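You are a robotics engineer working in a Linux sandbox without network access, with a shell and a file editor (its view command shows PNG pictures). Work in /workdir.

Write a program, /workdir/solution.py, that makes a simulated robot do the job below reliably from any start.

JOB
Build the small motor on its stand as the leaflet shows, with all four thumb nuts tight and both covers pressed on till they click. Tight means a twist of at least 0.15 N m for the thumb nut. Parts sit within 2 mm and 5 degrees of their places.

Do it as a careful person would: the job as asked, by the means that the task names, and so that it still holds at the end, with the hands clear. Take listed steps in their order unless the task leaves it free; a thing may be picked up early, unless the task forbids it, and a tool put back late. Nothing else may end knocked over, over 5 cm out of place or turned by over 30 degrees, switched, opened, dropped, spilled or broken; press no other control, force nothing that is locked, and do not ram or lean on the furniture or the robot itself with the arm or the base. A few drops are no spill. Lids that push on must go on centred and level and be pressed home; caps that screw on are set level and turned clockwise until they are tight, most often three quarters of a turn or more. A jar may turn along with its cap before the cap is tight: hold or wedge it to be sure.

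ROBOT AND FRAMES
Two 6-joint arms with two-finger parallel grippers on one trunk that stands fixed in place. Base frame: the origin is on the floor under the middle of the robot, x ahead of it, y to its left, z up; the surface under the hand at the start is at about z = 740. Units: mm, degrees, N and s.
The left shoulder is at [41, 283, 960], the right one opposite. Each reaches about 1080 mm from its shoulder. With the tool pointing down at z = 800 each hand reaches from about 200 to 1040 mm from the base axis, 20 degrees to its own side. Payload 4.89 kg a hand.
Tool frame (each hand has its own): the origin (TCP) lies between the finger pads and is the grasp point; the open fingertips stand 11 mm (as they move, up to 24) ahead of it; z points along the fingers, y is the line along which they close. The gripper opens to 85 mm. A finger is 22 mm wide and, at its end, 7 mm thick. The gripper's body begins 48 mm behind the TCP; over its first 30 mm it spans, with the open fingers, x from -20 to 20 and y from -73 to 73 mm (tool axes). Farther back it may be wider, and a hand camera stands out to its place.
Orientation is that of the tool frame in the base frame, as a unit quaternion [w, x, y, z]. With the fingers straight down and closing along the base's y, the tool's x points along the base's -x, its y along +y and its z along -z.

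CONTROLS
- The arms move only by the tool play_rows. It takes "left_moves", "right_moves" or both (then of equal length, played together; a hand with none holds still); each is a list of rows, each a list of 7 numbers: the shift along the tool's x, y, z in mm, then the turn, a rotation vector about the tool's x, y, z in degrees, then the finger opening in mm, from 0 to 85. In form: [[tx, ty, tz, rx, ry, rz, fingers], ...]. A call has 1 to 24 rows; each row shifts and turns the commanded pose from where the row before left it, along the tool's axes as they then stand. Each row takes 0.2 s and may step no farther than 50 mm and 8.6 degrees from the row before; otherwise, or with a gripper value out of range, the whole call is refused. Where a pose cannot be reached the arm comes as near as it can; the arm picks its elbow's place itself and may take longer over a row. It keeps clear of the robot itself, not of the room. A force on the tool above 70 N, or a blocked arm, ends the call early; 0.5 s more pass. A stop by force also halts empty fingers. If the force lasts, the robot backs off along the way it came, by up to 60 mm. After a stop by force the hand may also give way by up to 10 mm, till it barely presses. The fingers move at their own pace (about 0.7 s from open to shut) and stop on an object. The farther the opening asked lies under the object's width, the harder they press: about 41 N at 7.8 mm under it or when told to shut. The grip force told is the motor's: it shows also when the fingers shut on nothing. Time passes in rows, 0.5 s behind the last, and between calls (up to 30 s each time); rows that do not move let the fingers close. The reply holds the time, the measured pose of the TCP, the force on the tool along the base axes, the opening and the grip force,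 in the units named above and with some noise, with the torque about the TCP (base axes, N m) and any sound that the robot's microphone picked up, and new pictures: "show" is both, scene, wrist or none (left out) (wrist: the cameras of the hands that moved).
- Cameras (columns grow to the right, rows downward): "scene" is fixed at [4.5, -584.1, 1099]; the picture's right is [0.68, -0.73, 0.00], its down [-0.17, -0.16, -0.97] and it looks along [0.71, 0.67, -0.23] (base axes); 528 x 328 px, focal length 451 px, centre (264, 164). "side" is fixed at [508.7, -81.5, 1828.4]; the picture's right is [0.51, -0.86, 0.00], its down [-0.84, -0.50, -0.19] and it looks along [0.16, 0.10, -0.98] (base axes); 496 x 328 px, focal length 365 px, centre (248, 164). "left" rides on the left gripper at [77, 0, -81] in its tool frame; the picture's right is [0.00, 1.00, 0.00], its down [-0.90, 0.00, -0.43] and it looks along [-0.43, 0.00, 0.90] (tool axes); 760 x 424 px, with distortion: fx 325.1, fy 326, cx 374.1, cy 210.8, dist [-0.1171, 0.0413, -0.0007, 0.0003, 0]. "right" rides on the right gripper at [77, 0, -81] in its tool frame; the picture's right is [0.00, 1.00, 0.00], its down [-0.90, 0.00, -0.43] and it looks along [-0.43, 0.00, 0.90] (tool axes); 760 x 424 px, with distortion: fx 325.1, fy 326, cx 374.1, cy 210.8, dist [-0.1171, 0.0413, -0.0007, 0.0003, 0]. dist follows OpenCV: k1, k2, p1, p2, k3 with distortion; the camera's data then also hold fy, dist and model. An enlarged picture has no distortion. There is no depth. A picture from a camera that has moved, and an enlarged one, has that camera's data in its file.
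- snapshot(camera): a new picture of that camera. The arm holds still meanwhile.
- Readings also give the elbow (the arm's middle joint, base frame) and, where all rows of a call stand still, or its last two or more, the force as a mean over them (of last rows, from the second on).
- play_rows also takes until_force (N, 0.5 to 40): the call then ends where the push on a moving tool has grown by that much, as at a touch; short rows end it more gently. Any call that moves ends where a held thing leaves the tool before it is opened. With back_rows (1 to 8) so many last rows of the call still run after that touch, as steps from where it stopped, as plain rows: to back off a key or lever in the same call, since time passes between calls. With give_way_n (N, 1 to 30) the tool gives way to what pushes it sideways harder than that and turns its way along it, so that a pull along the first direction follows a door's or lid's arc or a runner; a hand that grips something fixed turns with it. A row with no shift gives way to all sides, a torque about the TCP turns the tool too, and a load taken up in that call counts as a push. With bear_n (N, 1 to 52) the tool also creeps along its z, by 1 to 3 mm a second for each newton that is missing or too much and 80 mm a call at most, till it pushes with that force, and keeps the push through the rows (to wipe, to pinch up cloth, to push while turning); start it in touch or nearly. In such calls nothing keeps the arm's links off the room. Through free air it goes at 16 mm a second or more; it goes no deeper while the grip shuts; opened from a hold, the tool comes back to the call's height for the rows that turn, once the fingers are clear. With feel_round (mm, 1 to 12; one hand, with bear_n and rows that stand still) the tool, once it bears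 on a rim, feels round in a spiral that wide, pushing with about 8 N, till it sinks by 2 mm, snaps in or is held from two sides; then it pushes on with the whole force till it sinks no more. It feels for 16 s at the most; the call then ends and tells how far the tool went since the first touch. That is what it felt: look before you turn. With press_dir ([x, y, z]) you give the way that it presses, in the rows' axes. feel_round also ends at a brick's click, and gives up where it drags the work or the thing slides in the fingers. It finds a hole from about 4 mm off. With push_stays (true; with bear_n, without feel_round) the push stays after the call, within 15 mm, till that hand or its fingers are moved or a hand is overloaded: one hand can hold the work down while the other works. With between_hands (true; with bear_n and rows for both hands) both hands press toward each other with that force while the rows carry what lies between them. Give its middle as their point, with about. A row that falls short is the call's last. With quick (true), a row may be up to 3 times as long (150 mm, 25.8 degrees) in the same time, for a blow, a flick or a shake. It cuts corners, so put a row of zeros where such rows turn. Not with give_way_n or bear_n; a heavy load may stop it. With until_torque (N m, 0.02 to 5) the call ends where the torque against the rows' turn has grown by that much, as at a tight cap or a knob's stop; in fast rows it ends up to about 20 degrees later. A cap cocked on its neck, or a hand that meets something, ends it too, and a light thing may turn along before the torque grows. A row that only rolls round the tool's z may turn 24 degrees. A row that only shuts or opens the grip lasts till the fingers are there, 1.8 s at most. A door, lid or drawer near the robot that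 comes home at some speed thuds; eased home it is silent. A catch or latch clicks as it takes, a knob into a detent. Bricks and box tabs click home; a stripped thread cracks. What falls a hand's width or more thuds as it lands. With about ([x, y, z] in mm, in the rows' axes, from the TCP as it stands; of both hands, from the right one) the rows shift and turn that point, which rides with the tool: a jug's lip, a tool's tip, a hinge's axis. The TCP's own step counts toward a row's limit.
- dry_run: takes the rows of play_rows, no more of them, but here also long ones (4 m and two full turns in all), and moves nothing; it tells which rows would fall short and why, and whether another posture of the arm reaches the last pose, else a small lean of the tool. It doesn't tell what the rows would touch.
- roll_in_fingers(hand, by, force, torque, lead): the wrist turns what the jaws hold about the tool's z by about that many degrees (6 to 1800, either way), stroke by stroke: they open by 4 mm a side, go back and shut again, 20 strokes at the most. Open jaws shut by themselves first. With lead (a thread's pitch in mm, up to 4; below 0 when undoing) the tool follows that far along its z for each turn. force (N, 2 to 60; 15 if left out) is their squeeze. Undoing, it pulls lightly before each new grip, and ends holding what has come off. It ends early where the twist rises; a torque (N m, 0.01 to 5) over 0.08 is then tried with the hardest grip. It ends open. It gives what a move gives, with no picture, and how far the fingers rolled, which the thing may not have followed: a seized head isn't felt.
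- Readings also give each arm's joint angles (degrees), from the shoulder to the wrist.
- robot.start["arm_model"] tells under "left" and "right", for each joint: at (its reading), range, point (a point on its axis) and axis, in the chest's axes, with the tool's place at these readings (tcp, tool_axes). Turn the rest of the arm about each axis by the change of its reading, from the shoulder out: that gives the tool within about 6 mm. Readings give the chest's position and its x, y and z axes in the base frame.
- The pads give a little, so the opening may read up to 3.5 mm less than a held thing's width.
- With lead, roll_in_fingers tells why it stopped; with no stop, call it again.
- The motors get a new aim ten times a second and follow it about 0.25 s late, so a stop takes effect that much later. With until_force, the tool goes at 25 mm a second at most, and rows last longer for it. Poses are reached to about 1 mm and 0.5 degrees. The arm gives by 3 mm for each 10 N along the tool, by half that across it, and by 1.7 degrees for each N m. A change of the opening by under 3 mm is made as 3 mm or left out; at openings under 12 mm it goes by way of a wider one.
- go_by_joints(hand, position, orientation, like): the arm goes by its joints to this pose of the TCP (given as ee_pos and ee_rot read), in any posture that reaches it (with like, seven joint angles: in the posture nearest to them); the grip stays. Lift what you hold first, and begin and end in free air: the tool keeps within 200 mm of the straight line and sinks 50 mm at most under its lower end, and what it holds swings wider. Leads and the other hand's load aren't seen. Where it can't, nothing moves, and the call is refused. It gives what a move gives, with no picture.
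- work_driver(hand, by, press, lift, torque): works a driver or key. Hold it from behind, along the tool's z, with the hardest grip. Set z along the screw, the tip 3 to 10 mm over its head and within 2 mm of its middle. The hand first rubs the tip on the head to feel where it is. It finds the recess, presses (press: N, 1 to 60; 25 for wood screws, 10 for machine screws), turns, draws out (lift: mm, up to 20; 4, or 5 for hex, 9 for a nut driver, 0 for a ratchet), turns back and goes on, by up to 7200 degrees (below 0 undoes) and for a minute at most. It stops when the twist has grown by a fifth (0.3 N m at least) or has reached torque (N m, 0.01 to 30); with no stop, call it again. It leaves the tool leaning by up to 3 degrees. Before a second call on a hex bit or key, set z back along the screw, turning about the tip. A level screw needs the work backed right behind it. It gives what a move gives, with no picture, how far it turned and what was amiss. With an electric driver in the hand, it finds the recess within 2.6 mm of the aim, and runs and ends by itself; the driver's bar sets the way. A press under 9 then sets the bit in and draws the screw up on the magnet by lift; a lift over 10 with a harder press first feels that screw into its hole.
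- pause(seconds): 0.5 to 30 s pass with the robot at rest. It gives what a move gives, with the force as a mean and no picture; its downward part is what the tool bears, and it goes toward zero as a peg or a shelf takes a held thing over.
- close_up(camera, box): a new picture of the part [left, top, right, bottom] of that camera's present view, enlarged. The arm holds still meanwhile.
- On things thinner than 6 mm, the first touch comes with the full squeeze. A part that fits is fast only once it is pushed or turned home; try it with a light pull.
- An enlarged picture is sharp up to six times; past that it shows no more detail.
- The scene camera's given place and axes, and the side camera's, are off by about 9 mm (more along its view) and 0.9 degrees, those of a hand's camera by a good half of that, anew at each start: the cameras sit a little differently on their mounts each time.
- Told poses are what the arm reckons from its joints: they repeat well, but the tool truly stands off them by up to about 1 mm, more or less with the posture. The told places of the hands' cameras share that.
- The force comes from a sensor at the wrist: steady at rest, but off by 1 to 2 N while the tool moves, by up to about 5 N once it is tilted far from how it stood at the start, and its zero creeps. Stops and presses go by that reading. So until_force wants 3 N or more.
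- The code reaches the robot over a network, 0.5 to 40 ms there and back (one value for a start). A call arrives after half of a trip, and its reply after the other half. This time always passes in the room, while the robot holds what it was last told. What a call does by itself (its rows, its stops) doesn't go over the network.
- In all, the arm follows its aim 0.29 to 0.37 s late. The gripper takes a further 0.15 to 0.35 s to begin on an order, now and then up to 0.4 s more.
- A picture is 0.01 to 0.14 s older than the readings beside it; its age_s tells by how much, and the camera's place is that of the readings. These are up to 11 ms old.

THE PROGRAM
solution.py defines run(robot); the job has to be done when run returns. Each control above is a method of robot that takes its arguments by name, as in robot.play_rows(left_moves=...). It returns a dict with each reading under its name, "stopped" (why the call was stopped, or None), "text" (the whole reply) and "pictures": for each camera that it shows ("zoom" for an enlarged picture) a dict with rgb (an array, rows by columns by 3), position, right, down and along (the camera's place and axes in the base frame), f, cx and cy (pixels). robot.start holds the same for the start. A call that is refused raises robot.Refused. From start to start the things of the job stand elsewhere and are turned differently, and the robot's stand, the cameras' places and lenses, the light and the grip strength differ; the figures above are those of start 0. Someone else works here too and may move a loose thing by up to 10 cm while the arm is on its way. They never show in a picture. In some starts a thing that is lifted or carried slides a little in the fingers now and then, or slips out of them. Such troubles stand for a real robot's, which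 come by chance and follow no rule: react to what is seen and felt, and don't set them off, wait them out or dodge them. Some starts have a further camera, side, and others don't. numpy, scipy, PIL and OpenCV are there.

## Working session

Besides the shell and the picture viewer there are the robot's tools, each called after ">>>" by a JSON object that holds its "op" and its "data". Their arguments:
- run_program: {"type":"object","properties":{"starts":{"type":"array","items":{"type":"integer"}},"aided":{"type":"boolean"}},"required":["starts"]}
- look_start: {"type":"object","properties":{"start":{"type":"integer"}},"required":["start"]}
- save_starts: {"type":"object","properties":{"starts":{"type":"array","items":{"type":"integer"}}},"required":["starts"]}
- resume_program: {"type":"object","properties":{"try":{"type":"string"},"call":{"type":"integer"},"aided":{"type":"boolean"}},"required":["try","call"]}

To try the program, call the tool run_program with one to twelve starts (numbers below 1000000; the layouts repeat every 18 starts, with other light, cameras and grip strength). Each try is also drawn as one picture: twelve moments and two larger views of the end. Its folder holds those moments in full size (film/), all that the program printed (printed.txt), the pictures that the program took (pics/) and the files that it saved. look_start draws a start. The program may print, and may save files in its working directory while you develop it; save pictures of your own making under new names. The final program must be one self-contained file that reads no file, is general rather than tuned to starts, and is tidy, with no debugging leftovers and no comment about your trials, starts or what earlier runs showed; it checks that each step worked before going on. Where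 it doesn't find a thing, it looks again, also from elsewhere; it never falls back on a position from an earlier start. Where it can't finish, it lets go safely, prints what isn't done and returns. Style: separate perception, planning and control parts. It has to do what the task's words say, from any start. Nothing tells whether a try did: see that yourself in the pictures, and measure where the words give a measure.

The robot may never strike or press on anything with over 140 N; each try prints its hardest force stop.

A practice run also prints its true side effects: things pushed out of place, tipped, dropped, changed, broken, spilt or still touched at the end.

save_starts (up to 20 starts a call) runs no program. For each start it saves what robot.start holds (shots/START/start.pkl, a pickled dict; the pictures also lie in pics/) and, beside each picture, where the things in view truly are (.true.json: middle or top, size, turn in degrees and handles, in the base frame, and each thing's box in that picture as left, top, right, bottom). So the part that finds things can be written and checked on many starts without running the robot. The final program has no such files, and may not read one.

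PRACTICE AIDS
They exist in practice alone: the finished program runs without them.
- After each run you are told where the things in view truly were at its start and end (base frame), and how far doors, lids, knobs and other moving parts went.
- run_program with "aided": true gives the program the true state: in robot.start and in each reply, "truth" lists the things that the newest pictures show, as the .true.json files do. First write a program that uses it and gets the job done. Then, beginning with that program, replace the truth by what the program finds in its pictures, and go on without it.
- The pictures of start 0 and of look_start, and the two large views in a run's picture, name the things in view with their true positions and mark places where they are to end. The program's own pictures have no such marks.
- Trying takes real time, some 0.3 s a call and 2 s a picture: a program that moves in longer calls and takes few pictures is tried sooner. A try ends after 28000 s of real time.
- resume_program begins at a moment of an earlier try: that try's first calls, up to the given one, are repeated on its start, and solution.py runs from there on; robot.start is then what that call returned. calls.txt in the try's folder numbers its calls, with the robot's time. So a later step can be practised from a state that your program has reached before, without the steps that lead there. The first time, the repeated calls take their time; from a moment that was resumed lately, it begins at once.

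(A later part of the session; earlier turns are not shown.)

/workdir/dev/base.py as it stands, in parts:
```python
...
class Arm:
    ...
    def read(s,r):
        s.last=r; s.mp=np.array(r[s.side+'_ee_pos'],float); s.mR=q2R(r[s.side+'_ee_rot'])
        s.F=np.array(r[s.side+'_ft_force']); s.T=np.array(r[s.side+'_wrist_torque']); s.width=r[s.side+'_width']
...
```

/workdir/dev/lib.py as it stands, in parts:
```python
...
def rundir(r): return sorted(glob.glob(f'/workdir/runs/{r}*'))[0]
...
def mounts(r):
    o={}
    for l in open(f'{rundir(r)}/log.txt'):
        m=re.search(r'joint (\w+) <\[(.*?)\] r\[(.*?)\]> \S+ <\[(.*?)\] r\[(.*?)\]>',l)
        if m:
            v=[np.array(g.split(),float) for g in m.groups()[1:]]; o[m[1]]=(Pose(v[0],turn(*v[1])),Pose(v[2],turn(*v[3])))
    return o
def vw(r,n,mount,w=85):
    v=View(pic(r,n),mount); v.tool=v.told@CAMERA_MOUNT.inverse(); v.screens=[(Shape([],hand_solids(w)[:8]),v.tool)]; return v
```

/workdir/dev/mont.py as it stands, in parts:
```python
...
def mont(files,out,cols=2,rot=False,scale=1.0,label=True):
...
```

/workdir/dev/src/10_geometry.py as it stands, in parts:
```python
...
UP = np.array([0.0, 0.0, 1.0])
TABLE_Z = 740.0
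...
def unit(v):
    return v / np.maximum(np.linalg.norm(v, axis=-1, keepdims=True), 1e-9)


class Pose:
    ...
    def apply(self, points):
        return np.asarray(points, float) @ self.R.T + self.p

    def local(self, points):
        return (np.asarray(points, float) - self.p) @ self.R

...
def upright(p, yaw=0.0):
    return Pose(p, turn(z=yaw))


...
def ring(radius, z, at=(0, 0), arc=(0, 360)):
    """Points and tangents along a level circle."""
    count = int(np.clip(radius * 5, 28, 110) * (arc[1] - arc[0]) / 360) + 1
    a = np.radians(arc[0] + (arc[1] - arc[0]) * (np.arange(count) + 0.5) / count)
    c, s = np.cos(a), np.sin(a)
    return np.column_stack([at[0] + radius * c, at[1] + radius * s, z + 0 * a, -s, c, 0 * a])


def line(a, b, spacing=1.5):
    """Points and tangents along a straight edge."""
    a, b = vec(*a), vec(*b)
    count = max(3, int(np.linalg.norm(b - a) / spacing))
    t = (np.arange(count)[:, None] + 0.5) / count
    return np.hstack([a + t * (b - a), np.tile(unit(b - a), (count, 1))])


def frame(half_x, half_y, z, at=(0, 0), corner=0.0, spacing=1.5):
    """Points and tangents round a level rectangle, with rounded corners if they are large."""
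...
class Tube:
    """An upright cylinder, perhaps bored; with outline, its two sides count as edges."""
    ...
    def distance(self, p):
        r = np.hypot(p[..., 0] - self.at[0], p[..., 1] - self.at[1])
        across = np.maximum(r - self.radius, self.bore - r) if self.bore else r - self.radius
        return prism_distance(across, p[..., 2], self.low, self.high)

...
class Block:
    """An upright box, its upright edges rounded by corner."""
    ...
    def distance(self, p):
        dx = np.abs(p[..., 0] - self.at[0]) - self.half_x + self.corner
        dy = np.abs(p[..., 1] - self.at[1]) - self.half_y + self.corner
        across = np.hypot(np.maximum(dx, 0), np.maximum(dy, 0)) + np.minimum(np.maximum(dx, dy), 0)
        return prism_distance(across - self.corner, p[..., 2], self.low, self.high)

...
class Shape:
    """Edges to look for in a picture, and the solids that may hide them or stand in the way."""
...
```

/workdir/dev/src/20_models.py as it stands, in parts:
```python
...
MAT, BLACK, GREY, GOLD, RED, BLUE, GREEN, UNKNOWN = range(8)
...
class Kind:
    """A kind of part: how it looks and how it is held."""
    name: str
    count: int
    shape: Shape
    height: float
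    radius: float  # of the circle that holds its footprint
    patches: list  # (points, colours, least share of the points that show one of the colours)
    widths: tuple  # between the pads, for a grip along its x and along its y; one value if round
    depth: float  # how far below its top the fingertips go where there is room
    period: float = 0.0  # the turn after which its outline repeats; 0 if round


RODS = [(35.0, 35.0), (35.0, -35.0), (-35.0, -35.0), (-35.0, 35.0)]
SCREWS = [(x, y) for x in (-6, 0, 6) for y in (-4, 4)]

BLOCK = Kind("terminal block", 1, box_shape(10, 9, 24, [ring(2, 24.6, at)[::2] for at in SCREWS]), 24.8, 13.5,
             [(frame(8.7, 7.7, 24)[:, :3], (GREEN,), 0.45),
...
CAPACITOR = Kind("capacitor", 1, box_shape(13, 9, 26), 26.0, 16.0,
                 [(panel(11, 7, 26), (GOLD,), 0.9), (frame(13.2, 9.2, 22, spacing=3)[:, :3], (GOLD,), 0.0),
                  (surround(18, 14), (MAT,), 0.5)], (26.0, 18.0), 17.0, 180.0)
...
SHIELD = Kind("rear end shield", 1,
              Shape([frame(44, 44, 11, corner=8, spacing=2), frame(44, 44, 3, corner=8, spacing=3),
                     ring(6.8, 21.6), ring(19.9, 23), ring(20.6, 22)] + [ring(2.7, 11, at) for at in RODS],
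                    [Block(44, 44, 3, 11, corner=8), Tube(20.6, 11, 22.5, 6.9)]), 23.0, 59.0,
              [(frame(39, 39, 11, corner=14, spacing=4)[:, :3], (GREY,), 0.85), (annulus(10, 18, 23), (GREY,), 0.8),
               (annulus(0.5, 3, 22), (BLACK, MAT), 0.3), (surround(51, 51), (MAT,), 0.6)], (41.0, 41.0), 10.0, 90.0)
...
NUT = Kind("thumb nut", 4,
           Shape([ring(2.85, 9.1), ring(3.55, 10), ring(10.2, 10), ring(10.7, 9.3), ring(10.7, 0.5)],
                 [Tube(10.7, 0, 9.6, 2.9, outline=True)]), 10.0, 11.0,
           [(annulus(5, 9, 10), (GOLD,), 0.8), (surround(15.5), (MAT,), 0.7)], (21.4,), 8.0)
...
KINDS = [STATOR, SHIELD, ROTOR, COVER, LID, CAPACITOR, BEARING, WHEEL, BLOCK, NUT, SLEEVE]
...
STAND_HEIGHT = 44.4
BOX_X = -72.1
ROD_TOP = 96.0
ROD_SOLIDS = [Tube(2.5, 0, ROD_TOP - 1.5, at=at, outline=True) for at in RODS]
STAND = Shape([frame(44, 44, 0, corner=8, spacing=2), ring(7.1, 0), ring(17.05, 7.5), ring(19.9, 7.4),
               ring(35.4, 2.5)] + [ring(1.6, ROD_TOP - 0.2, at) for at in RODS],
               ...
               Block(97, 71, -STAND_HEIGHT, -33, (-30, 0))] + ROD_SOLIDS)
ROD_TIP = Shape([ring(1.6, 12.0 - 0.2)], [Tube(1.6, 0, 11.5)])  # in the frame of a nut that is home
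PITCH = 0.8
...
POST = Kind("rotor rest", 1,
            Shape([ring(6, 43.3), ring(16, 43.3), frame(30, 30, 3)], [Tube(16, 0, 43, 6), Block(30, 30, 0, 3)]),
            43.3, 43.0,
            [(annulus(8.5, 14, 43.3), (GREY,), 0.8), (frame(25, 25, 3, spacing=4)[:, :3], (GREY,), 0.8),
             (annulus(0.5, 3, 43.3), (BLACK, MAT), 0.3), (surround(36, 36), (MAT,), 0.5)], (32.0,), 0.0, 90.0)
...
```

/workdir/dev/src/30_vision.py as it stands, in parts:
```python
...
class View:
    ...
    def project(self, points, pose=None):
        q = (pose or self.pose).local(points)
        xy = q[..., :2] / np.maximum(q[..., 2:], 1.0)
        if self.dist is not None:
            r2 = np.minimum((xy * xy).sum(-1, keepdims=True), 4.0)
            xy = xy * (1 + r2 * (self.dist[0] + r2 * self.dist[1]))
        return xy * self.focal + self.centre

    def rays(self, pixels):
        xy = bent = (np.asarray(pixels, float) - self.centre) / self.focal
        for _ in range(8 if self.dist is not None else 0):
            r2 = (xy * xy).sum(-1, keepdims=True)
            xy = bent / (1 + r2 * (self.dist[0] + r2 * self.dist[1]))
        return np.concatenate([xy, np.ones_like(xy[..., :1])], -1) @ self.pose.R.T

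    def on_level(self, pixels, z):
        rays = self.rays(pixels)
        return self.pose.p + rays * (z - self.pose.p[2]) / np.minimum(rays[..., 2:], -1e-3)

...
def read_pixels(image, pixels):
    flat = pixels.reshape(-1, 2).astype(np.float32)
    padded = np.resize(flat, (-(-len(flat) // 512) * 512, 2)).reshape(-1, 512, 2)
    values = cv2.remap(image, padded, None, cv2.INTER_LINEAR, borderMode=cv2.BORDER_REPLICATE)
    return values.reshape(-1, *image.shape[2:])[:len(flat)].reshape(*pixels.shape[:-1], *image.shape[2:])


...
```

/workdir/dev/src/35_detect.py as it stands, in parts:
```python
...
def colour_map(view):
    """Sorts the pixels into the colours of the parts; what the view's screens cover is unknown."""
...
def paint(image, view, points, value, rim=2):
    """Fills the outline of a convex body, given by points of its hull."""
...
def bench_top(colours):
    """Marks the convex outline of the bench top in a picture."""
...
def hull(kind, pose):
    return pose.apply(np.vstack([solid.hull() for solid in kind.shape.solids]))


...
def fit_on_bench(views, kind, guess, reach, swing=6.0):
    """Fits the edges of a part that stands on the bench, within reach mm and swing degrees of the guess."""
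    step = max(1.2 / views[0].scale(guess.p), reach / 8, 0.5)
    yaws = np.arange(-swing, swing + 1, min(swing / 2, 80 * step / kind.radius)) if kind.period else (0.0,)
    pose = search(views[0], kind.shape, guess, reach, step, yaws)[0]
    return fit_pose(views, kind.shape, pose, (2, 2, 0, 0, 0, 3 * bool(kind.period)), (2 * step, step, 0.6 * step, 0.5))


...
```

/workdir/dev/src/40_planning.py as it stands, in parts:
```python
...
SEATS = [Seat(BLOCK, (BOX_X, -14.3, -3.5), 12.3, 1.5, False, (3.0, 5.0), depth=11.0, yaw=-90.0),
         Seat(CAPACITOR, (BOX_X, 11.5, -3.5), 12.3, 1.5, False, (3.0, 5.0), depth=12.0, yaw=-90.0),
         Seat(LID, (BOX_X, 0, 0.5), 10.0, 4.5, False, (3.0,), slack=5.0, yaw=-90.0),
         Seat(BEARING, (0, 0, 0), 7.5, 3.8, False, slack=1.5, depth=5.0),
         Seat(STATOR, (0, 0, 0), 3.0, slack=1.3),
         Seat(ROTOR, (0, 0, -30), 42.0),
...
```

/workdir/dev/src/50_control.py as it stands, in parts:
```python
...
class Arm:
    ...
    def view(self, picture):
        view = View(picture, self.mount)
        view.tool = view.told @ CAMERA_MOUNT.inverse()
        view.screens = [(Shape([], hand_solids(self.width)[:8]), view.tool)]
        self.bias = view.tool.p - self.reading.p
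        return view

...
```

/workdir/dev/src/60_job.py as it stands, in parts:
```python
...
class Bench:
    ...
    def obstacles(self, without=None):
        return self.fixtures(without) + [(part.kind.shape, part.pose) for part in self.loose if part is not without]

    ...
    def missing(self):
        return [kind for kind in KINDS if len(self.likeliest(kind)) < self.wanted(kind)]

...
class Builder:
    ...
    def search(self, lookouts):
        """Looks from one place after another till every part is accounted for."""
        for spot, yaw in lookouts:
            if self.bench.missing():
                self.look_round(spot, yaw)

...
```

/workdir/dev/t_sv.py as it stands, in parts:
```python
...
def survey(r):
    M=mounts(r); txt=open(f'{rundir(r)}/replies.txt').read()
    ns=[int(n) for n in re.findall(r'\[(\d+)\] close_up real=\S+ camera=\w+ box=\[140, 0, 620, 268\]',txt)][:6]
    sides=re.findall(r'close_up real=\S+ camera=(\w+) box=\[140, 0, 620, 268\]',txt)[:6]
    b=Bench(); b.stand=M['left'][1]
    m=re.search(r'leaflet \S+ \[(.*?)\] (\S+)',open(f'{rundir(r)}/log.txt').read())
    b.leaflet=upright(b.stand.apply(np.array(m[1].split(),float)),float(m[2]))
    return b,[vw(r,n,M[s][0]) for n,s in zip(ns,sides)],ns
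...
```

```bash
cd /workdir/runs; for s in 2 14 6; do awk '/plan terminal box lid/{f=1} /done terminal box lid/{f=0} f' 020_start$s/log.txt | grep -v "  press " | sed -e 's/Fit(values=array//' -e 's/, pose.*//'| cut -c1-150; done; sed -n '/^\[42[0-9]\] plan/,/done/p' 020_start16/log.txt | cut -c1-150 | head -24
```

```text
[83] plan terminal box lid left lean 0.00 width 28.60 <[619.84 379.43 773.82] r[0.   0.   1.44]> <[678.6 149.4 822.8] r[ 0.    0.   89.86]> 10.25
[85]  on bench <[619.63 379.12 739.58] r[0.   0.   1.46]> 0.86 246
[88]  on bench <[619.17 379.14 739.58] r[0.   0.   1.79]> 0.66 244
[90]  shut 28.50 [ 0.2 -0.7 -0.4] [ 0.02 -0.95  0.54]
[91]  gripped [-0.21 -0.    0.37  0.    0.    0.43] 0.76 182
[93]  load [-0.31  0.02  0.11  0.   -0.42 -0.09] 0.75 182
[94]  motor [-0.22  0.26  0.22  0.    0.    0.07] 0.82 741
[97]  load [-0.28  0.04  0.06 -0.04 -0.45 -0.08] 0.76 182
[98]  motor [-0.13  0.24 -0.13  0.    0.    0.09] 0.66 554
[98] CHECKPOINT over terminal box lid real 416.19 cpu 26.46
[105]  above [-0.37 -0.42 12.63] [-0.1 -1.  -0.5]
[106]    touch 3.00 [-0.47 -0.12  8.33] [ 0.1 -0.5  0.9]
[109]  motor [0.06 0.2  0.03 0.   0.   0.09] 0.84 745
[110]  seated [ 0.34 -0.1  -0.6 ] 0.36 0.29 276
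[112]  shield ([-0.55, -0.03, -0.  ,  0.04,  0.01,  0.11]), support=0.8918205804749341, count=758
[125]  pressed to [ 6.19  0.58 -1.52]
[127]  shield ([-0.7 , -0.46,  0.2 ,  0.03,  0.02, -0.1 ]), support=0.9070680628272252, count=764
[128]  motor [-0.73 -0.4  -0.04  0.    0.   -0.09] 0.90 763
[129]  seated [ 0.05  0.02 -0.52] -0.01 0.96 340
[77] plan terminal box lid left lean 0.00 width 59.20 <[759.76 500.68 769.21] r[ 0.   -0.   14.68]> <[677.69 150.51 818.3 ] r[0.   0.   0.07]> 8.89
[79]  on bench <[760.06 500.21 739.7 ] r[  0.     0.   104.66]> 0.99 313
[82]  on bench <[759.74 500.57 739.7 ] r[  0.     0.   104.68]> 0.84 311
[84]  shut 59.50 [0.7 0.4 0.4] [-0.19  0.67  0.02]
[85]  gripped [-0.06 -0.03  0.61  0.    0.   -0.2 ] 0.89 216
[87]  load [ 0.04 -0.01  0.05 -0.02  0.09 -0.03] 0.62 216
[87]  load, wide <[ 0.16 -0.89 -0.81] r[ 1.43 -0.02  0.01]> 0.79 214
[88]  motor [-0.08 -0.13 -0.07  0.    0.    0.07] 0.64 203
[91]  load [ 0.03  0.03  0.02 -0.01  0.2  -0.12] 0.84 214
[92]  motor [0. 0. 0. 0. 0. 0.] 0.00 0
[92] CHECKPOINT over terminal box lid real 381.27 cpu 28.10
[95]  above [-0.04 -0.17 13.12] [ 0.6  0.5 -0.3]
[96]    stage 7.00 [ 0.16 -0.17  7.12] [-0.1  0.4  0.5]
[96]    stage 7.50 [ 0.16 -0.17  7.12] [-0.1  0.4  0.5]
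[97]    touch 3.00 [-0.04 -0.37  6.32] [0.4 0.7 1.6]
[100]  motor [-0.24 -0.09  0.06  0.    0.    0.03] 0.84 720
[101]  seated [0.26 0.03 1.06] 0.20 0.38 313
[103]  shield ([-0.07, -0.05,  0.1 , -0.04, -0.  , -0.01]), support=0.8882978723404256, count=752
[115]  pressed to [ 4.19  0.11 -2.67]
[117]  shield ([-0.55,  0.13,  0.42, -0.03,  0.01, -0.02]), support=0.896414342629482, count=753
[118]  motor [-0.53  0.15  0.08  0.    0.   -0.02] 0.89 751
[119]  seated [ 0.07  0.16 -0.07] -0.09 0.83 356
[81] plan terminal box lid left lean 0.00 width 59.20 <[762.53 610.02 769.21] r[ 0.    0.   46.38]> <[778.79 199.92 817.6 ] r[ 0.    0.   -0.09]> 9.66
[83]  on bench <[762.9  610.46 738.99] r[  0.     0.   136.34]> 0.89 313
[86]  on bench <[762.56 610.17 738.99] r[  0.     0.   136.46]> 0.92 311
[88]  shut 59.60 [ 0.4 -0.3  0.4] [-0.45 -0.25  0.27]
[89]  gripped [-0.21  0.01  0.49  0.    0.    0.01] 0.84 216
[91]  load [-0.05 -0.05  0.02 -0.01 -0.15  0.07] 0.57 216
[91]  load, wide <[-0.02 -1.2  -1.3 ] r[ 1.59 -0.02 -0.11]> 0.81 216
[92]  motor [-0.15 -0.18 -0.11  0.    0.    0.06] 0.59 241
[95]  load [ 0.05  0.05 -0.03  0.02 -0.03 -0.09] 0.85 216
[96]  motor [0. 0. 0. 0. 0. 0.] 0.00 0
[96] CHECKPOINT over terminal box lid real 419.03 cpu 28.57
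[103]  above [ 0.5  -0.44 11.74] [ 1.  -0.1  0.1]
[104]    stage 7.00 [ 0.4  -0.14  7.64] [0.3 0.  0.3]
[104]    stage 7.50 [ 0.4  -0.14  7.64] [0.3 0.  0.3]
[105]    touch 3.00 [ 0.8  -0.24  6.24] [ 0.4 -0.1  1.1]
[108]  motor [-0.35 -0.13 -0.36  0.    0.    0.1 ] 0.84 721
[109]  seated [0.05 0.42 0.88] -0.01 0.53 313
[111]  shield ([-0.3 ,  0.08, -0.18,  0.09,  0.06,  0.1 ]), support=0.9156785243741765, count=759
[120]  pressed to [ 2.22  0.05 -1.67]
[122]  shield ([-0.16, -0.26, -0.11,  0.06,  0.07,  0.03]), support=0.9101717305151915, count=757
[123]  motor [-0.05 -0.19 -0.15  0.    0.    0.02] 0.89 757
[124]  seated [0.13 0.07 0.02] 0.37 0.91 349
[421] plan thumb nut left lean 8.00 width 21.40 <[ 773.91 -153.69  767.56] r[ 0. -8.  0.]> <[885.11  83.94 899.27] r[ 0.   -8.    0.02]> 12.38
[423]  on bench <[ 775.24 -153.94  739.31] r[0. 0. 0.]> 0.85 219
[426]  on bench <[ 774.88 -154.07  739.31] r[0. 0. 0.]> 0.80 219
[428]  shut 21.30 [-0.6 -0.3  0.2] [-0.18 -0.3   0.21]
[429]  gripped [ 0.24 -0.07 -0.14  0.    0.    0.  ] 0.88 219
[431]  load [-0.01  0.04  0.03 -0.03 -0.03  0.  ] 0.38 219
[431]  load, wide <[-2.42  0.01 -1.13] r[ 0.01 -0.54  0.  ]> 0.84 219
[432]  motor [-0.09  0.72  0.36  0.    0.    0.15] 0.56 634
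[434]  load [ 0.01  0.   -0.02  0.01 -0.03  0.  ] 0.89 219
[435]  motor [-0.4   0.36  0.5   0.    0.    0.07] 0.60 555
[435] CHECKPOINT over thumb nut real 1883.95 cpu 92.15
[438]  above [-0.23 -0.23 15.09] [-1.6 -0.3 -0.4]
[439]    stage 9.50 [-0.23  0.07  9.39] [-1.8 -0.1  0.2]
[440]    stage 7.40 [-0.13 -0.03  7.19] [-1.1 -0.9 -0.1]
[441]    touch 4.00 [-0.13 -0.13  4.49] [-1.1 -1.   0.4]
[444]  motor [ 0.01  1.05 -0.87  0.    0.    0.21] 0.61 574
[445]  seated [-0.14 -0.61  5.63] 0.00 0.88 219
[445] CHECKPOINT done thumb nut real 1926.96 cpu 92.93
```

```bash
cd /workdir; python - <<'E'
import sys; sys.path.insert(0,'dev')
from mont import mont
f=lambda s,n:f'/workdir/runs/020_start{s}/p{n:04d}.png'
mont([f(2,97),f(2,110),f(2,129),f(14,101),f(16,429),f(16,431)],'v/m.png',2,True,0.9)
E
```

```text
(no output)
```

View /workdir/v/m.png

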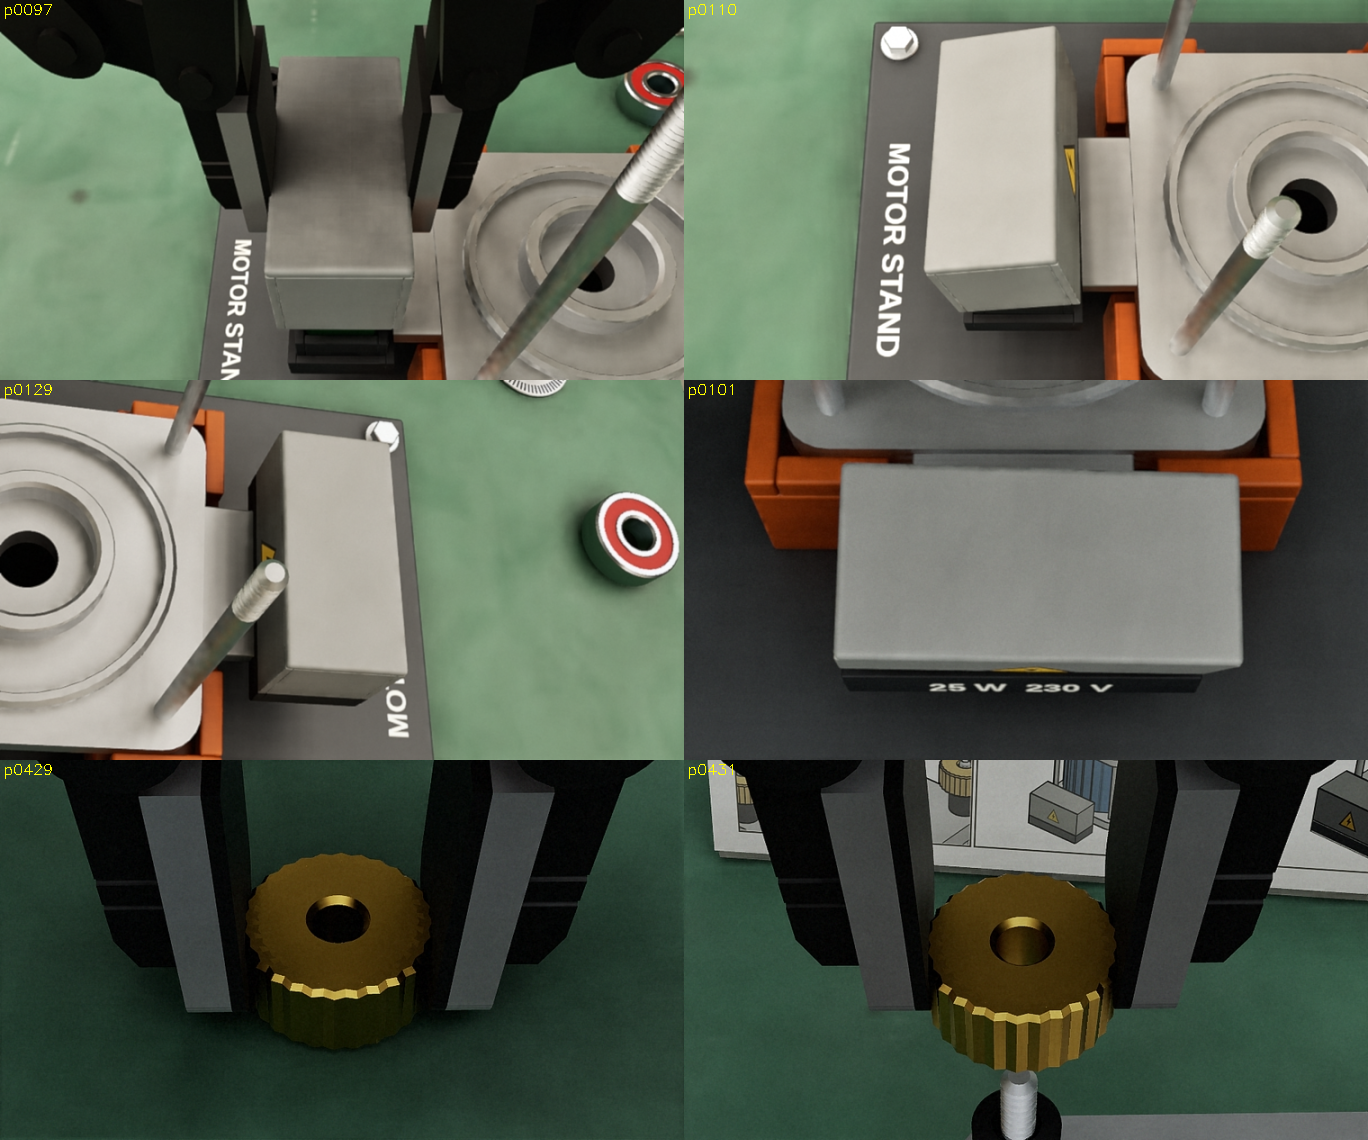

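```bash
cd /workdir; python - <<'E'
import sys,re; sys.path.insert(0,'dev')
from mont import mont
fs=[]
for s in (4,15,16,9):
    cur=None;n=0
    for l in open(f'runs/020_start{s}/log.txt'):
        m=re.search(r'plan (.*?) (left|right)',l)
        if m: cur=m[1]
        m=re.match(r'\[(\d+)\]  (gripped|seated)',l)
        if m and cur in('terminal block','capacitor'): fs.append(f'/workdir/runs/020_start{s}/p{int(m[1]):04d}.png')
mont(fs[:16],'v/m.png',4,True,0.55)
E
ls shots | head -30; cat shots/0/pics/*right*.true.json | head -c 1500
```

```text
0
1
10
11
12
13
14
15
16
17
2
3
4
5
6
7
8
9
{"time_s": 0.0, "things": [{"name": "ball bearing", "centre": [567.0, -41.0, 745.0], "size": [31.0, 31.0, 10.0], "yaw": 26.0, "tilt": 0, "foot_top_z": [740.0, 750.0], "box": [535, 122, 562, 146]}, {"name": "finned stator", "centre": [737.0, 394.0, 772.0], "size": [83.0, 83.0, 64.0], "yaw": -17.0, "tilt": 0, "foot_top_z": [740.0, 804.0], "box": [742, 221, 761, 261]}, {"name": "motor rotor", "centre": [570.0, 223.0, 806.0], "size": [40.0, 40.0, 132.0], "yaw": -127.0, "tilt": 0, "foot_top_z": [740.0, 872.0], "box": [711, 130, 762, 164]}, {"name": "ball bearing", "centre": [582.0, 116.0, 745.0], "size": [31.0, 31.0, 10.0], "yaw": -163.0, "tilt": 0, "foot_top_z": [740.0, 750.0], "box": [634, 135, 659, 158]}, {"name": "rear end shield", "centre": [839.0, -100.0, 751.0], "size": [88.0, 88.0, 23.0], "yaw": -90.0, "tilt": 0, "foot_top_z": [740.0, 763.0], "box": [454, 269, 510, 312]}, {"name": "spacer sleeve", "centre": [808.0, -314.0, 746.0], "size": [12.0, 12.0, 12.0], "yaw": 121.0, "tilt": 0, "foot_top_z": [740.0, 752.0], "box": [354, 272, 363, 283]}, {"name": "spacer sleeve", "centre": [862.0, 113.0, 746.0], "size": [12.0, 12.0, 12.0], "yaw": -128.0, "tilt": 0, "foot_top_z": [740.0, 752.0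], "box": [587, 293, 598, 302]}, {"name": "spacer sleeve", "centre": [885.0, 56.0, 746.0], "size": [12.0, 12.0, 12.0], "yaw": 59.0, "tilt": 0, "foot_top_z": [740.0, 752.0], "box": [554, 304, 565, 313]}, {"name": "spacer sleeve", "centre": [533.0, 57.0, 746.0], "size": [12.0, 12.0, 12.0], "yaw": 161
```

View /workdir/v/m.png

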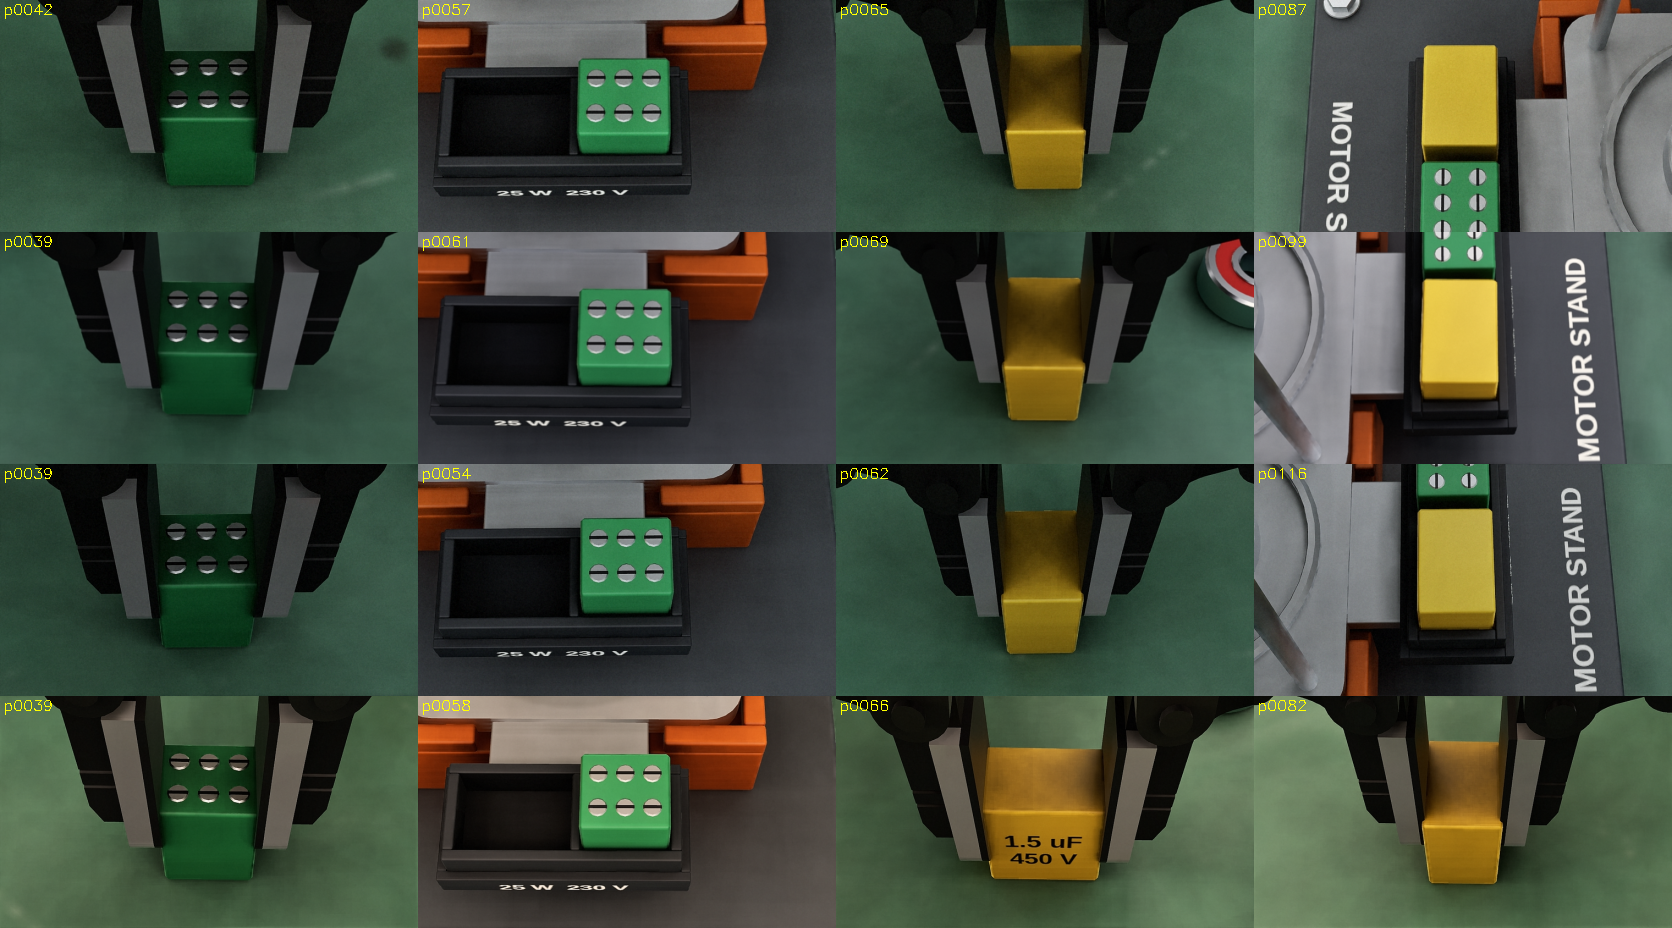

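```bash
cd /workdir; cp -r dev/src dev/old/src_020
python - <<'E'
import sys; sys.path.insert(0,'/workdir/dev')
from lib import *
# rectify the capacitor's label, and the stand's base plate
m=mounts('020_start9')['left'][0]
import re
L=open('/workdir/runs/020_start9/log.txt').read().splitlines()
print('\n'.join(l[:170] for l in L if re.match(r'\[(5[89]|6[0-9])\]',l)))
E
```

```text
[58]  seated [-0.22 -0.24  1.14] 0.17 0.87 195
[58] CHECKPOINT done terminal block real 230.57 cpu 22.23
[58] plan capacitor left lean 0.00 width 26.00 <[781.87 435.39 773.01] r[  0.     0.   -88.44]> <[ 630.85 -100.26  772.21] r[ 0.  0. -0.]> 27.01
[60]  on bench <[781.28 435.5  739.2 ] r[0.   0.   1.71]> 0.97 170
[63]  on bench <[781.6  436.42 739.2 ] r[0.  0.  2.1]> 0.81 166
[65]  shut 25.90 [-0.2  0.3  0.6] [-0.33 -0.33 -0.24]
[66]  gripped [-0.27  0.   -0.23  0.    0.   -0.08] 0.85 117
[69]  load [ 0.04 -0.03  0.01  0.02  0.14  0.13] 0.82 117
```

```bash
cd /workdir; python - <<'E'
import sys; sys.path.insert(0,'/workdir/dev')
from lib import *
m=mounts('020_start9')['left'][0]
out=[]
for n in (63,66):
    v=vw('020_start9',n,m,26 if n==66 else 40)
    pose=fit_on_bench([v],CAPACITOR,upright((781.6,436.4,739.2),2.1),2).pose
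    s=1 if pose.local(v.pose.p)[1]>0 else -1
    g=np.arange(-13,13,.05)+.025
    X,Z=np.meshgrid(g,13-g)
    P=np.stack([-s*X,s*9+0*X,Z],-1)
    out.append(read_pixels(v.rgb,v.project(pose.apply(P)))[...,::-1])
im=np.hstack(out).copy()
for k in range(0,27,2):
    cv2.line(im,(0,k*20),(8,k*20),(255,0,0)); cv2.line(im,(k*20+520,0),(k*20+520,8),(255,0,0))
cv2.imwrite('v/m.png',im)
# base plate, rectified
v=vw('020_start9',30,m); st=mounts('020_start9')['left'][1]
X,Y=np.meshgrid(np.arange(90,-150,-.3),np.arange(90,-90,-.3),indexing='ij')
ims=[]
for z in(-33,-3):
    ims.append(read_pixels(v.rgb,v.project(st.apply(np.stack([X,Y,z+0*X],-1))))[...,::-1])
im2=np.hstack(ims).copy()
for x in range(-140,90,20): cv2.putText(im2,str(x),(0,int((90-x)/.3)),0,.4,(255,255,0)); cv2.line(im2,(0,int((90-x)/.3)),(40,int((90-x)/.3)),(255,255,0))
for y in range(-80,90,20):
  for o in (0,600): cv2.line(im2,(int((90-y)/.3)+o,0),(int((90-y)/.3)+o,20),(255,255,0)); cv2.putText(im2,str(y),(int((90-y)/.3)+o,30),0,.4,(255,255,0))
cv2.imwrite('v/m2.png',im2)
E
```

```text
Traceback (most recent call last):
  File "<stdin>", line 18, in <module>
  File "/workdir/dev/lib.py", line 55, in vw
    v=View(pic(r,n),mount); v.tool=v.told@CAMERA_MOUNT.inverse(); v.screens=[(Shape([],hand_solids(w)[:8]),v.tool)]; return v
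           ~~~^^^^^
  File "/workdir/dev/lib.py", line 10, in pic
    d=pickle.load(open(f'{rundir(r)}/p{n:04d}.cam','rb')); d['rgb']=cv2.imread(f'{rundir(r)}/p{n:04d}.png')[...,::-1].copy(); return d
                  ~~~~^^^^^^^^^^^^^^^^^^^^^^^^^^^^^^^^^^
FileNotFoundError: [Errno 2] No such file or directory: '/workdir/runs/020_start9/p0030.cam'
```

View /workdir/v/m.png

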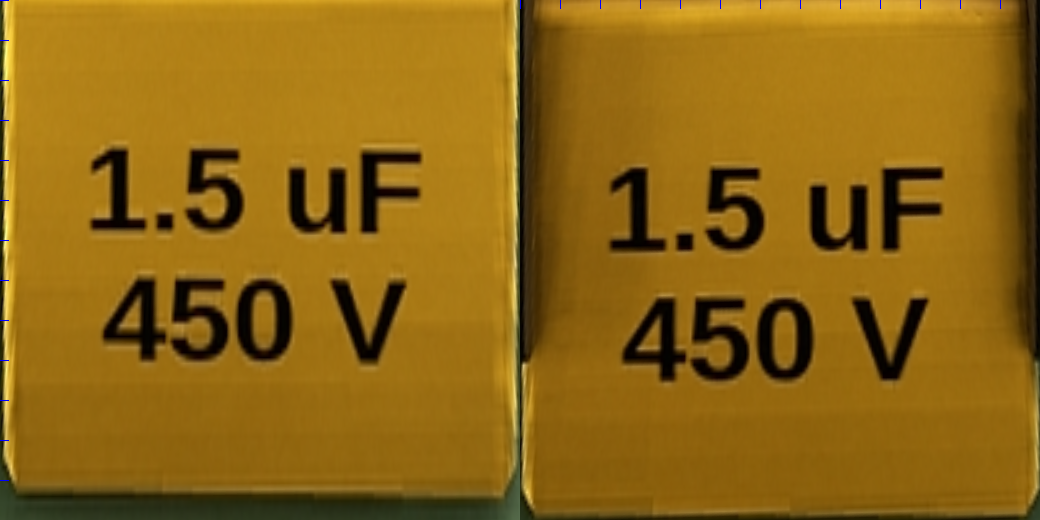

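View /workdir/v/m2.png

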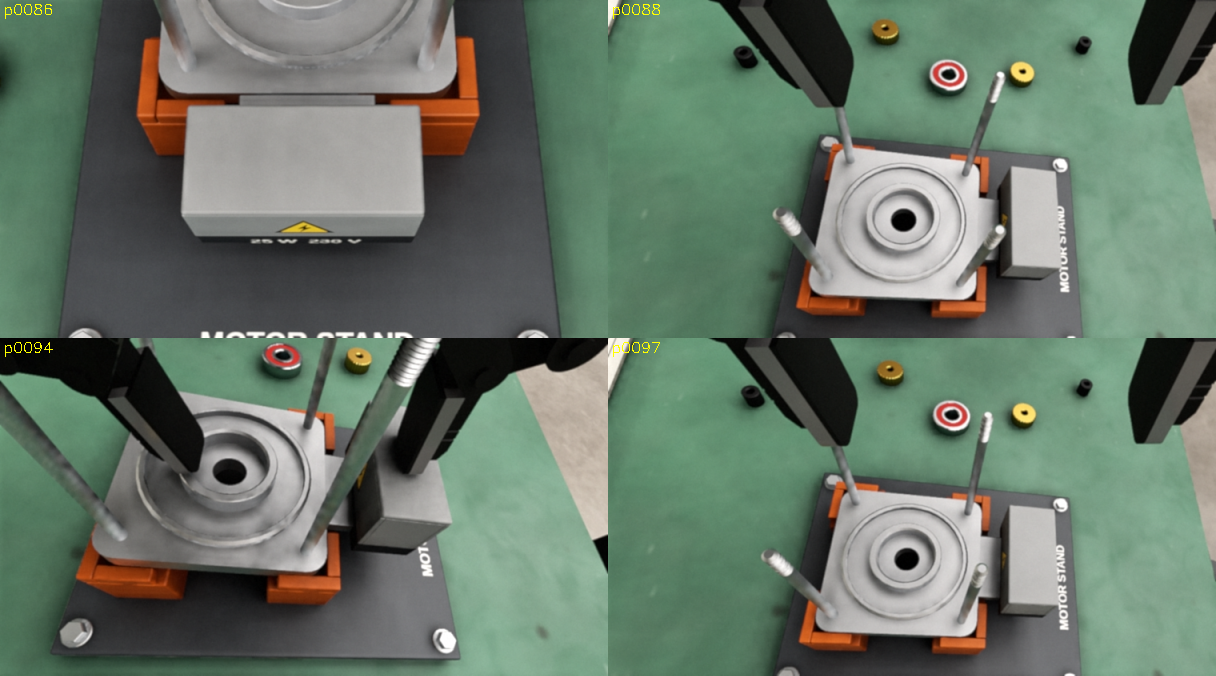

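```bash
cd /workdir; grep -n "close_up" runs/020_start9/replies.txt | sed -n 1,20p | cut -c1-120; python - <<'E'
import sys; sys.path.insert(0,'/workdir/dev')
from lib import *
m,st=mounts('020_start9')['left']
v=vw('020_start9',31,m)
X,Y=np.meshgrid(np.arange(90,-150,-.3),np.arange(90,-90,-.3),indexing='ij')
ims=[]
for z in(-33,-3):
    ims.append(read_pixels(v.rgb,v.project(st.apply(np.stack([X,Y,z+0*X],-1))))[...,::-1])
im2=np.hstack(ims).copy()
for x in range(-140,90,20): cv2.putText(im2,str(x),(0,int((90-x)/.3)),0,.4,(255,255,0)); cv2.line(im2,(0,int((90-x)/.3)),(1200,int((90-x)/.3)),(255,255,0))
for y in range(-80,90,20):
  for o in (0,600): cv2.line(im2,(int((90-y)/.3)+o,0),(int((90-y)/.3)+o,800),(255,255,0)); cv2.putText(im2,str(y),(int((90-y)/.3)+o,30),0,.4,(255,255,0))
cv2.imwrite('v/m2.png',im2)
E
```

```text
31:[3] close_up real=1.7 camera=right box=[140, 0, 620, 268]
48:[5] close_up real=1.4 camera=right box=[140, 0, 620, 268]
50:[6] close_up real=1.1 camera=right box=[190, 205, 570, 417]
69:[8] close_up real=1.4 camera=right box=[190, 205, 570, 417]
86:[10] close_up real=1.6 camera=right box=[57, 0, 722, 370]
88:[11] close_up real=2.4 camera=right box=[129, 26, 621, 300]
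105:[13] close_up real=2.0 camera=right box=[140, 12, 643, 292]
137:[16] close_up real=2.3 camera=left box=[140, 0, 620, 268]
154:[18] close_up real=1.6 camera=left box=[140, 0, 620, 268]
156:[19] close_up real=1.2 camera=left box=[190, 205, 570, 417]
175:[21] close_up real=1.5 camera=left box=[190, 205, 570, 417]
192:[23] close_up real=1.7 camera=left box=[65, 0, 731, 372]
194:[24] close_up real=2.9 camera=left box=[156, 53, 641, 324]
211:[26] close_up real=1.2 camera=left box=[126, 52, 607, 320]
228:[28] close_up real=2.1 camera=left box=[140, 0, 620, 268]
247:[31] close_up real=1.2 camera=left box=[140, 0, 620, 268]
264:[33] close_up real=2.1 camera=left box=[289, 110, 477, 214]
296:[36] close_up real=1.3 camera=left box=[274, 192, 489, 312]
330:[39] close_up real=1.5 camera=left box=[269, 214, 494, 339]
347:[41] close_up real=1.5 camera=left box=[269, 214, 494, 340]
```

View /workdir/v/m2.png

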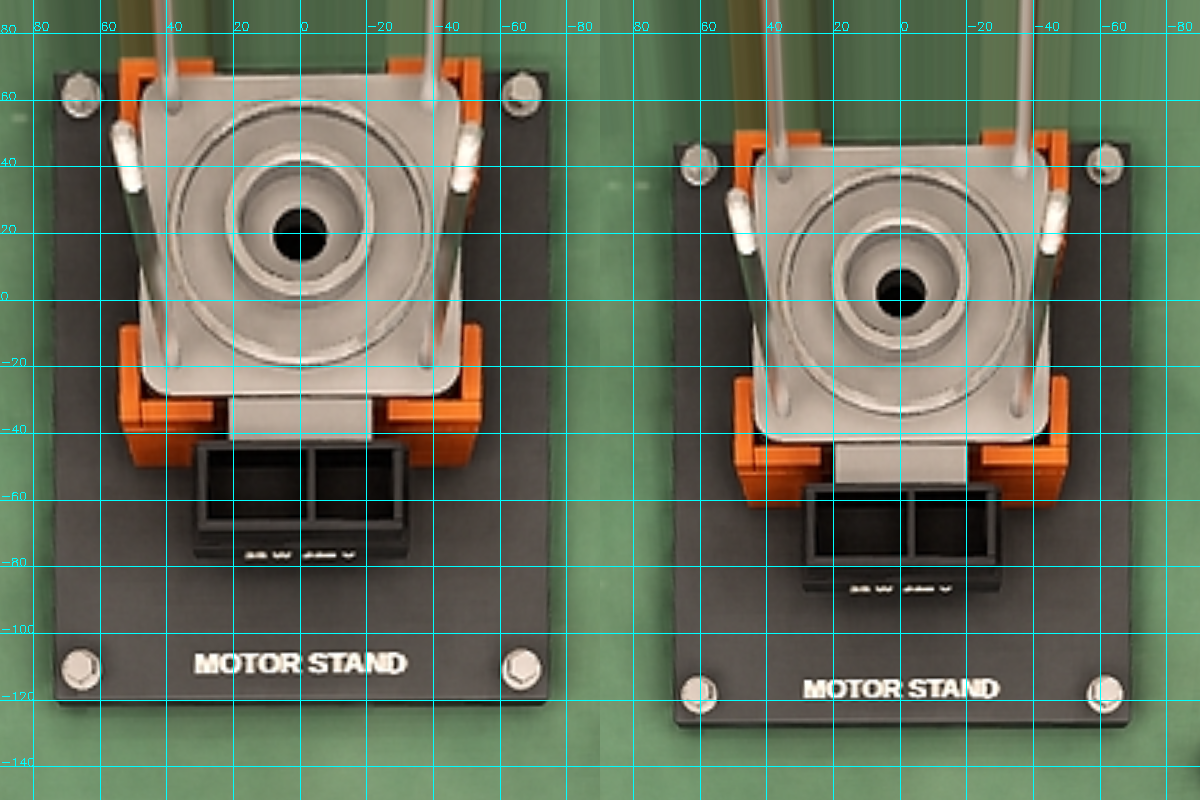

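```bash
cd /workdir; python - <<'E'
import re
p='dev/src/20_models.py'; s=open(p).read()
old=s[s.index('STAND = Shape('):s.index('ROD_TIP =')]
new='''BASE_PLATE, FRONT_PLATE = Block(95, 75, -STAND_HEIGHT, -34.4, (-25, 0)), Block(44, 44, -8, 0, corner=8)
STAND = Shape([frame(44, 44, 0, corner=8, spacing=2), ring(7.1, 0), ring(17.05, 7.5), ring(19.9, 7.4),
               ring(35.4, 2.5)] + [ring(1.6, ROD_TOP - 0.2, at) for at in RODS],
              [BASE_PLATE, Block(51, 51, -STAND_HEIGHT, -3), FRONT_PLATE, Tube(20, 0, 7.4, 16.5),
               Block(15, 30, -8, 0, (BOX_X, 0)), Block(12, 27.4, 0, 8.7, (BOX_X, 0))] + ROD_SOLIDS)
PLAIN = [BASE_PLATE, FRONT_PLATE] + SHIELD.shape.solids  # grey faces on which a fallen part stands out
'''
s=s.replace(old,new); open(p,'w').write(s)
E
cat > dev/src/36_fallen.py <<'E'


# =================================================================================================
# Perception: parts that have fallen
# =================================================================================================

def landing(view, pixel, things, height):
    """The point on a pixel's ray that is so high above the bench, or above what stands on it."""
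    points = view.pose.p + unit(view.rays(pixel)) * np.arange(60.0, 900.0)[:, None]
    room = np.min([shape.distance(pose.local(points - UP * height)) for shape, pose in things], axis=0)
    return points[np.argmax((room < 0) | (points[:, 2] < TABLE_Z + height))]


def odd_pixels(view, things):
    """Marks what is neither the bench nor one of the known things."""
    colours = colour_map(view)
    covered = np.zeros(colours.shape, np.uint8)
    for shape, pose in things:
        rim = int(2.5 * view.scale(pose.p))
        for solid in shape.solids:
            plain = any(solid is other for other in PLAIN)
            paint(covered, view, pose.apply(solid.hull()), 1 if plain else 2, 1 if plain else rim)
    odd = (covered == 0) & (colours != MAT) & (colours != UNKNOWN) & (bench_top(colours) > 0)
    return odd | ((covered == 1) & np.isin(colours, (GOLD, RED, GREEN, BLUE)))


def strays(view, things, kinds):
    """The middles of the odd blobs in a picture that may be parts of these kinds, the likeliest first."""
    scale = view.focal[0] / (view.pose.p[2] - TABLE_Z)
    odd = odd_pixels(view, things).astype(np.uint8)
    for operation, size in ((cv2.MORPH_CLOSE, 2.0), (cv2.MORPH_OPEN, 4.0)):
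        odd = cv2.morphologyEx(odd, operation, cv2.getStructuringElement(cv2.MORPH_ELLIPSE, (int(size * scale),) * 2))
    _, _, stats, centres = cv2.connectedComponentsWithStats(odd)
    found = []
    for area, centre in zip(stats[1:, cv2.CC_STAT_AREA], centres[1:]):
        size = np.sqrt(area) / view.scale(view.on_level(centre, TABLE_Z))
        kind = min(kinds, key=lambda k: abs(np.log(size / k.bulk)))
        if 0.45 < size / kind.bulk < 1.9:
            found.append((abs(np.log(size / kind.bulk)), landing(view, centre, things, 0.35 * kind.bulk)))
    return [middle for _, middle in sorted(found, key=lambda f: f[0])]
E
python - <<'E'
p='/workdir/dev/src/20_models.py'; s=open(p).read()
s=s.replace('''    period: float = 0.0  # the turn after which its outline repeats; 0 if round
''','''    period: float = 0.0  # the turn after which its outline repeats; 0 if round

    @property
    def bulk(self):
        """About how wide it looks, whichever way it lies."""
        return 1.15 * (self.radius ** 2 * self.height * (2.0 if self.period else np.pi)) ** (1 / 3)
''')
open(p,'w').write(s)
E
cat >> dev/lib.py <<'E'
import io,zlib
class _U(pickle.Unpickler):
    def persistent_load(self,k): return None if k[0]=='robot' else np.zeros(k[1],'u1') if k[0]=='img' else {**{('k',k.name):k for k in KINDS+[POST]},**{('s',i):s for i,s in enumerate(SEATS)}}[k]
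    def find_class(self,m,n): return globals()[n] if n in globals() and not m.startswith('numpy') else super().find_class(m,n)
def ck(r,n=None):
    fs=sorted(glob.glob(f'{rundir(r)}/ck_*.pkl')); f=[f for f in fs if n is None or int(f[-8:-4])<=n][-1]
    return _U(io.BytesIO(zlib.decompress(open(f,'rb').read()))).load()[1]
def calls(r):
    o={}
    for l in open(f'{rundir(r)}/replies.txt'):
        m=re.match(r'\[(\d+)\] (\w+) (.*)',l)
        if m: o[int(m[1])]=(m[2],m[3])
    return o
def bview(r,n,b,w=85):
    side=re.search(r'camera=(\w+)',calls(r)[n][1])[1]; return vw(r,n,b.arms[side].mount,w)
def grid(ims,cols,path='v/m.png',h=None):
    if h: ims=[cv2.resize(i,None,fx=h/i.shape[0],fy=h/i.shape[0],interpolation=cv2.INTER_AREA) for i in ims]
    H=max(i.shape[0] for i in ims); W=max(i.shape[1] for i in ims); rows=-(-len(ims)//cols); o=np.zeros((rows*H,cols*W,3),'u1')
    for k,i in enumerate(ims): o[k//cols*H:k//cols*H+i.shape[0],k%cols*W:k%cols*W+i.shape[1]]=i
    cv2.imwrite('/workdir/'+path,o)
def label(im,t,y=14):
    cv2.putText(im,t,(2,y),0,.5,(0,0,0),3); cv2.putText(im,t,(2,y),0,.5,(0,255,255)); return im
E
cat > dev/t_stray.py <<'E'
import sys; sys.path.insert(0,'/workdir/dev')
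from lib import *
import time
print({k.name:round(k.bulk) for k in KINDS})
ims=[]
for s,ns in ((0,(65,535)),(12,(99,101)),(16,(127,131)),(2,(447,456)),(8,(488,490,492,564))):
    r=f'020_start{s}'
    for n in ns:
        b=ck(r,n); v=bview(r,n,b); kinds=b.bench.missing() or [NUT]; t=time.time()
        things=b.bench.obstacles(); odd=odd_pixels(v,things); S=strays(v,things,kinds)
        im=v.rgb[...,::-1].copy(); im[odd]=im[odd]//2+np.array((127,0,127),'u1')
        for p in S: cv2.circle(im,tuple(int(x) for x in v.project(p)),25,(0,255,255),1)
        print(s,n,[k.name for k in kinds],[p.round() for p in S],round(time.time()-t,2))
        ims.append(label(im[::-1,::-1].copy(),f'{s} {n}'))
grid(ims,3,h=340)
E
python dev/t_stray.py
```

```text
{'stator': 81, 'rear end shield': 62, 'rotor': 63, 'encoder cover': 46, 'terminal box lid': 44, 'capacitor': 27, 'bearing': 23, 'encoder wheel': 27, 'terminal block': 24, 'thumb nut': 18, 'spacer sleeve': 13}
0 65 ['capacitor'] [array([603., 381., 749.]), array([669., 335., 749.])] 0.1
0 535 ['encoder cover'] [array([ 627., -324.,  755.])] 0.1
12 99 ['terminal box lid'] [array([668., 320., 755.])] 0.1
12 101 ['terminal box lid'] [array([679., 331., 755.])] 0.09
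16 127 ['terminal box lid'] [array([717., -47., 755.])] 0.09
16 131 ['terminal box lid'] [] 0.09
2 447 ['thumb nut'] [] 0.09
2 456 ['thumb nut'] [array([952.,  -6., 746.])] 0.1
8 488 ['thumb nut'] [array([873.,  33., 755.])] 0.1
8 490 ['thumb nut'] [array([873.,  34., 755.])] 0.11
8 492 ['thumb nut'] [array([873.,  31., 755.])] 0.14
8 564 ['thumb nut'] [array([873.,  31., 755.])] 0.1
```

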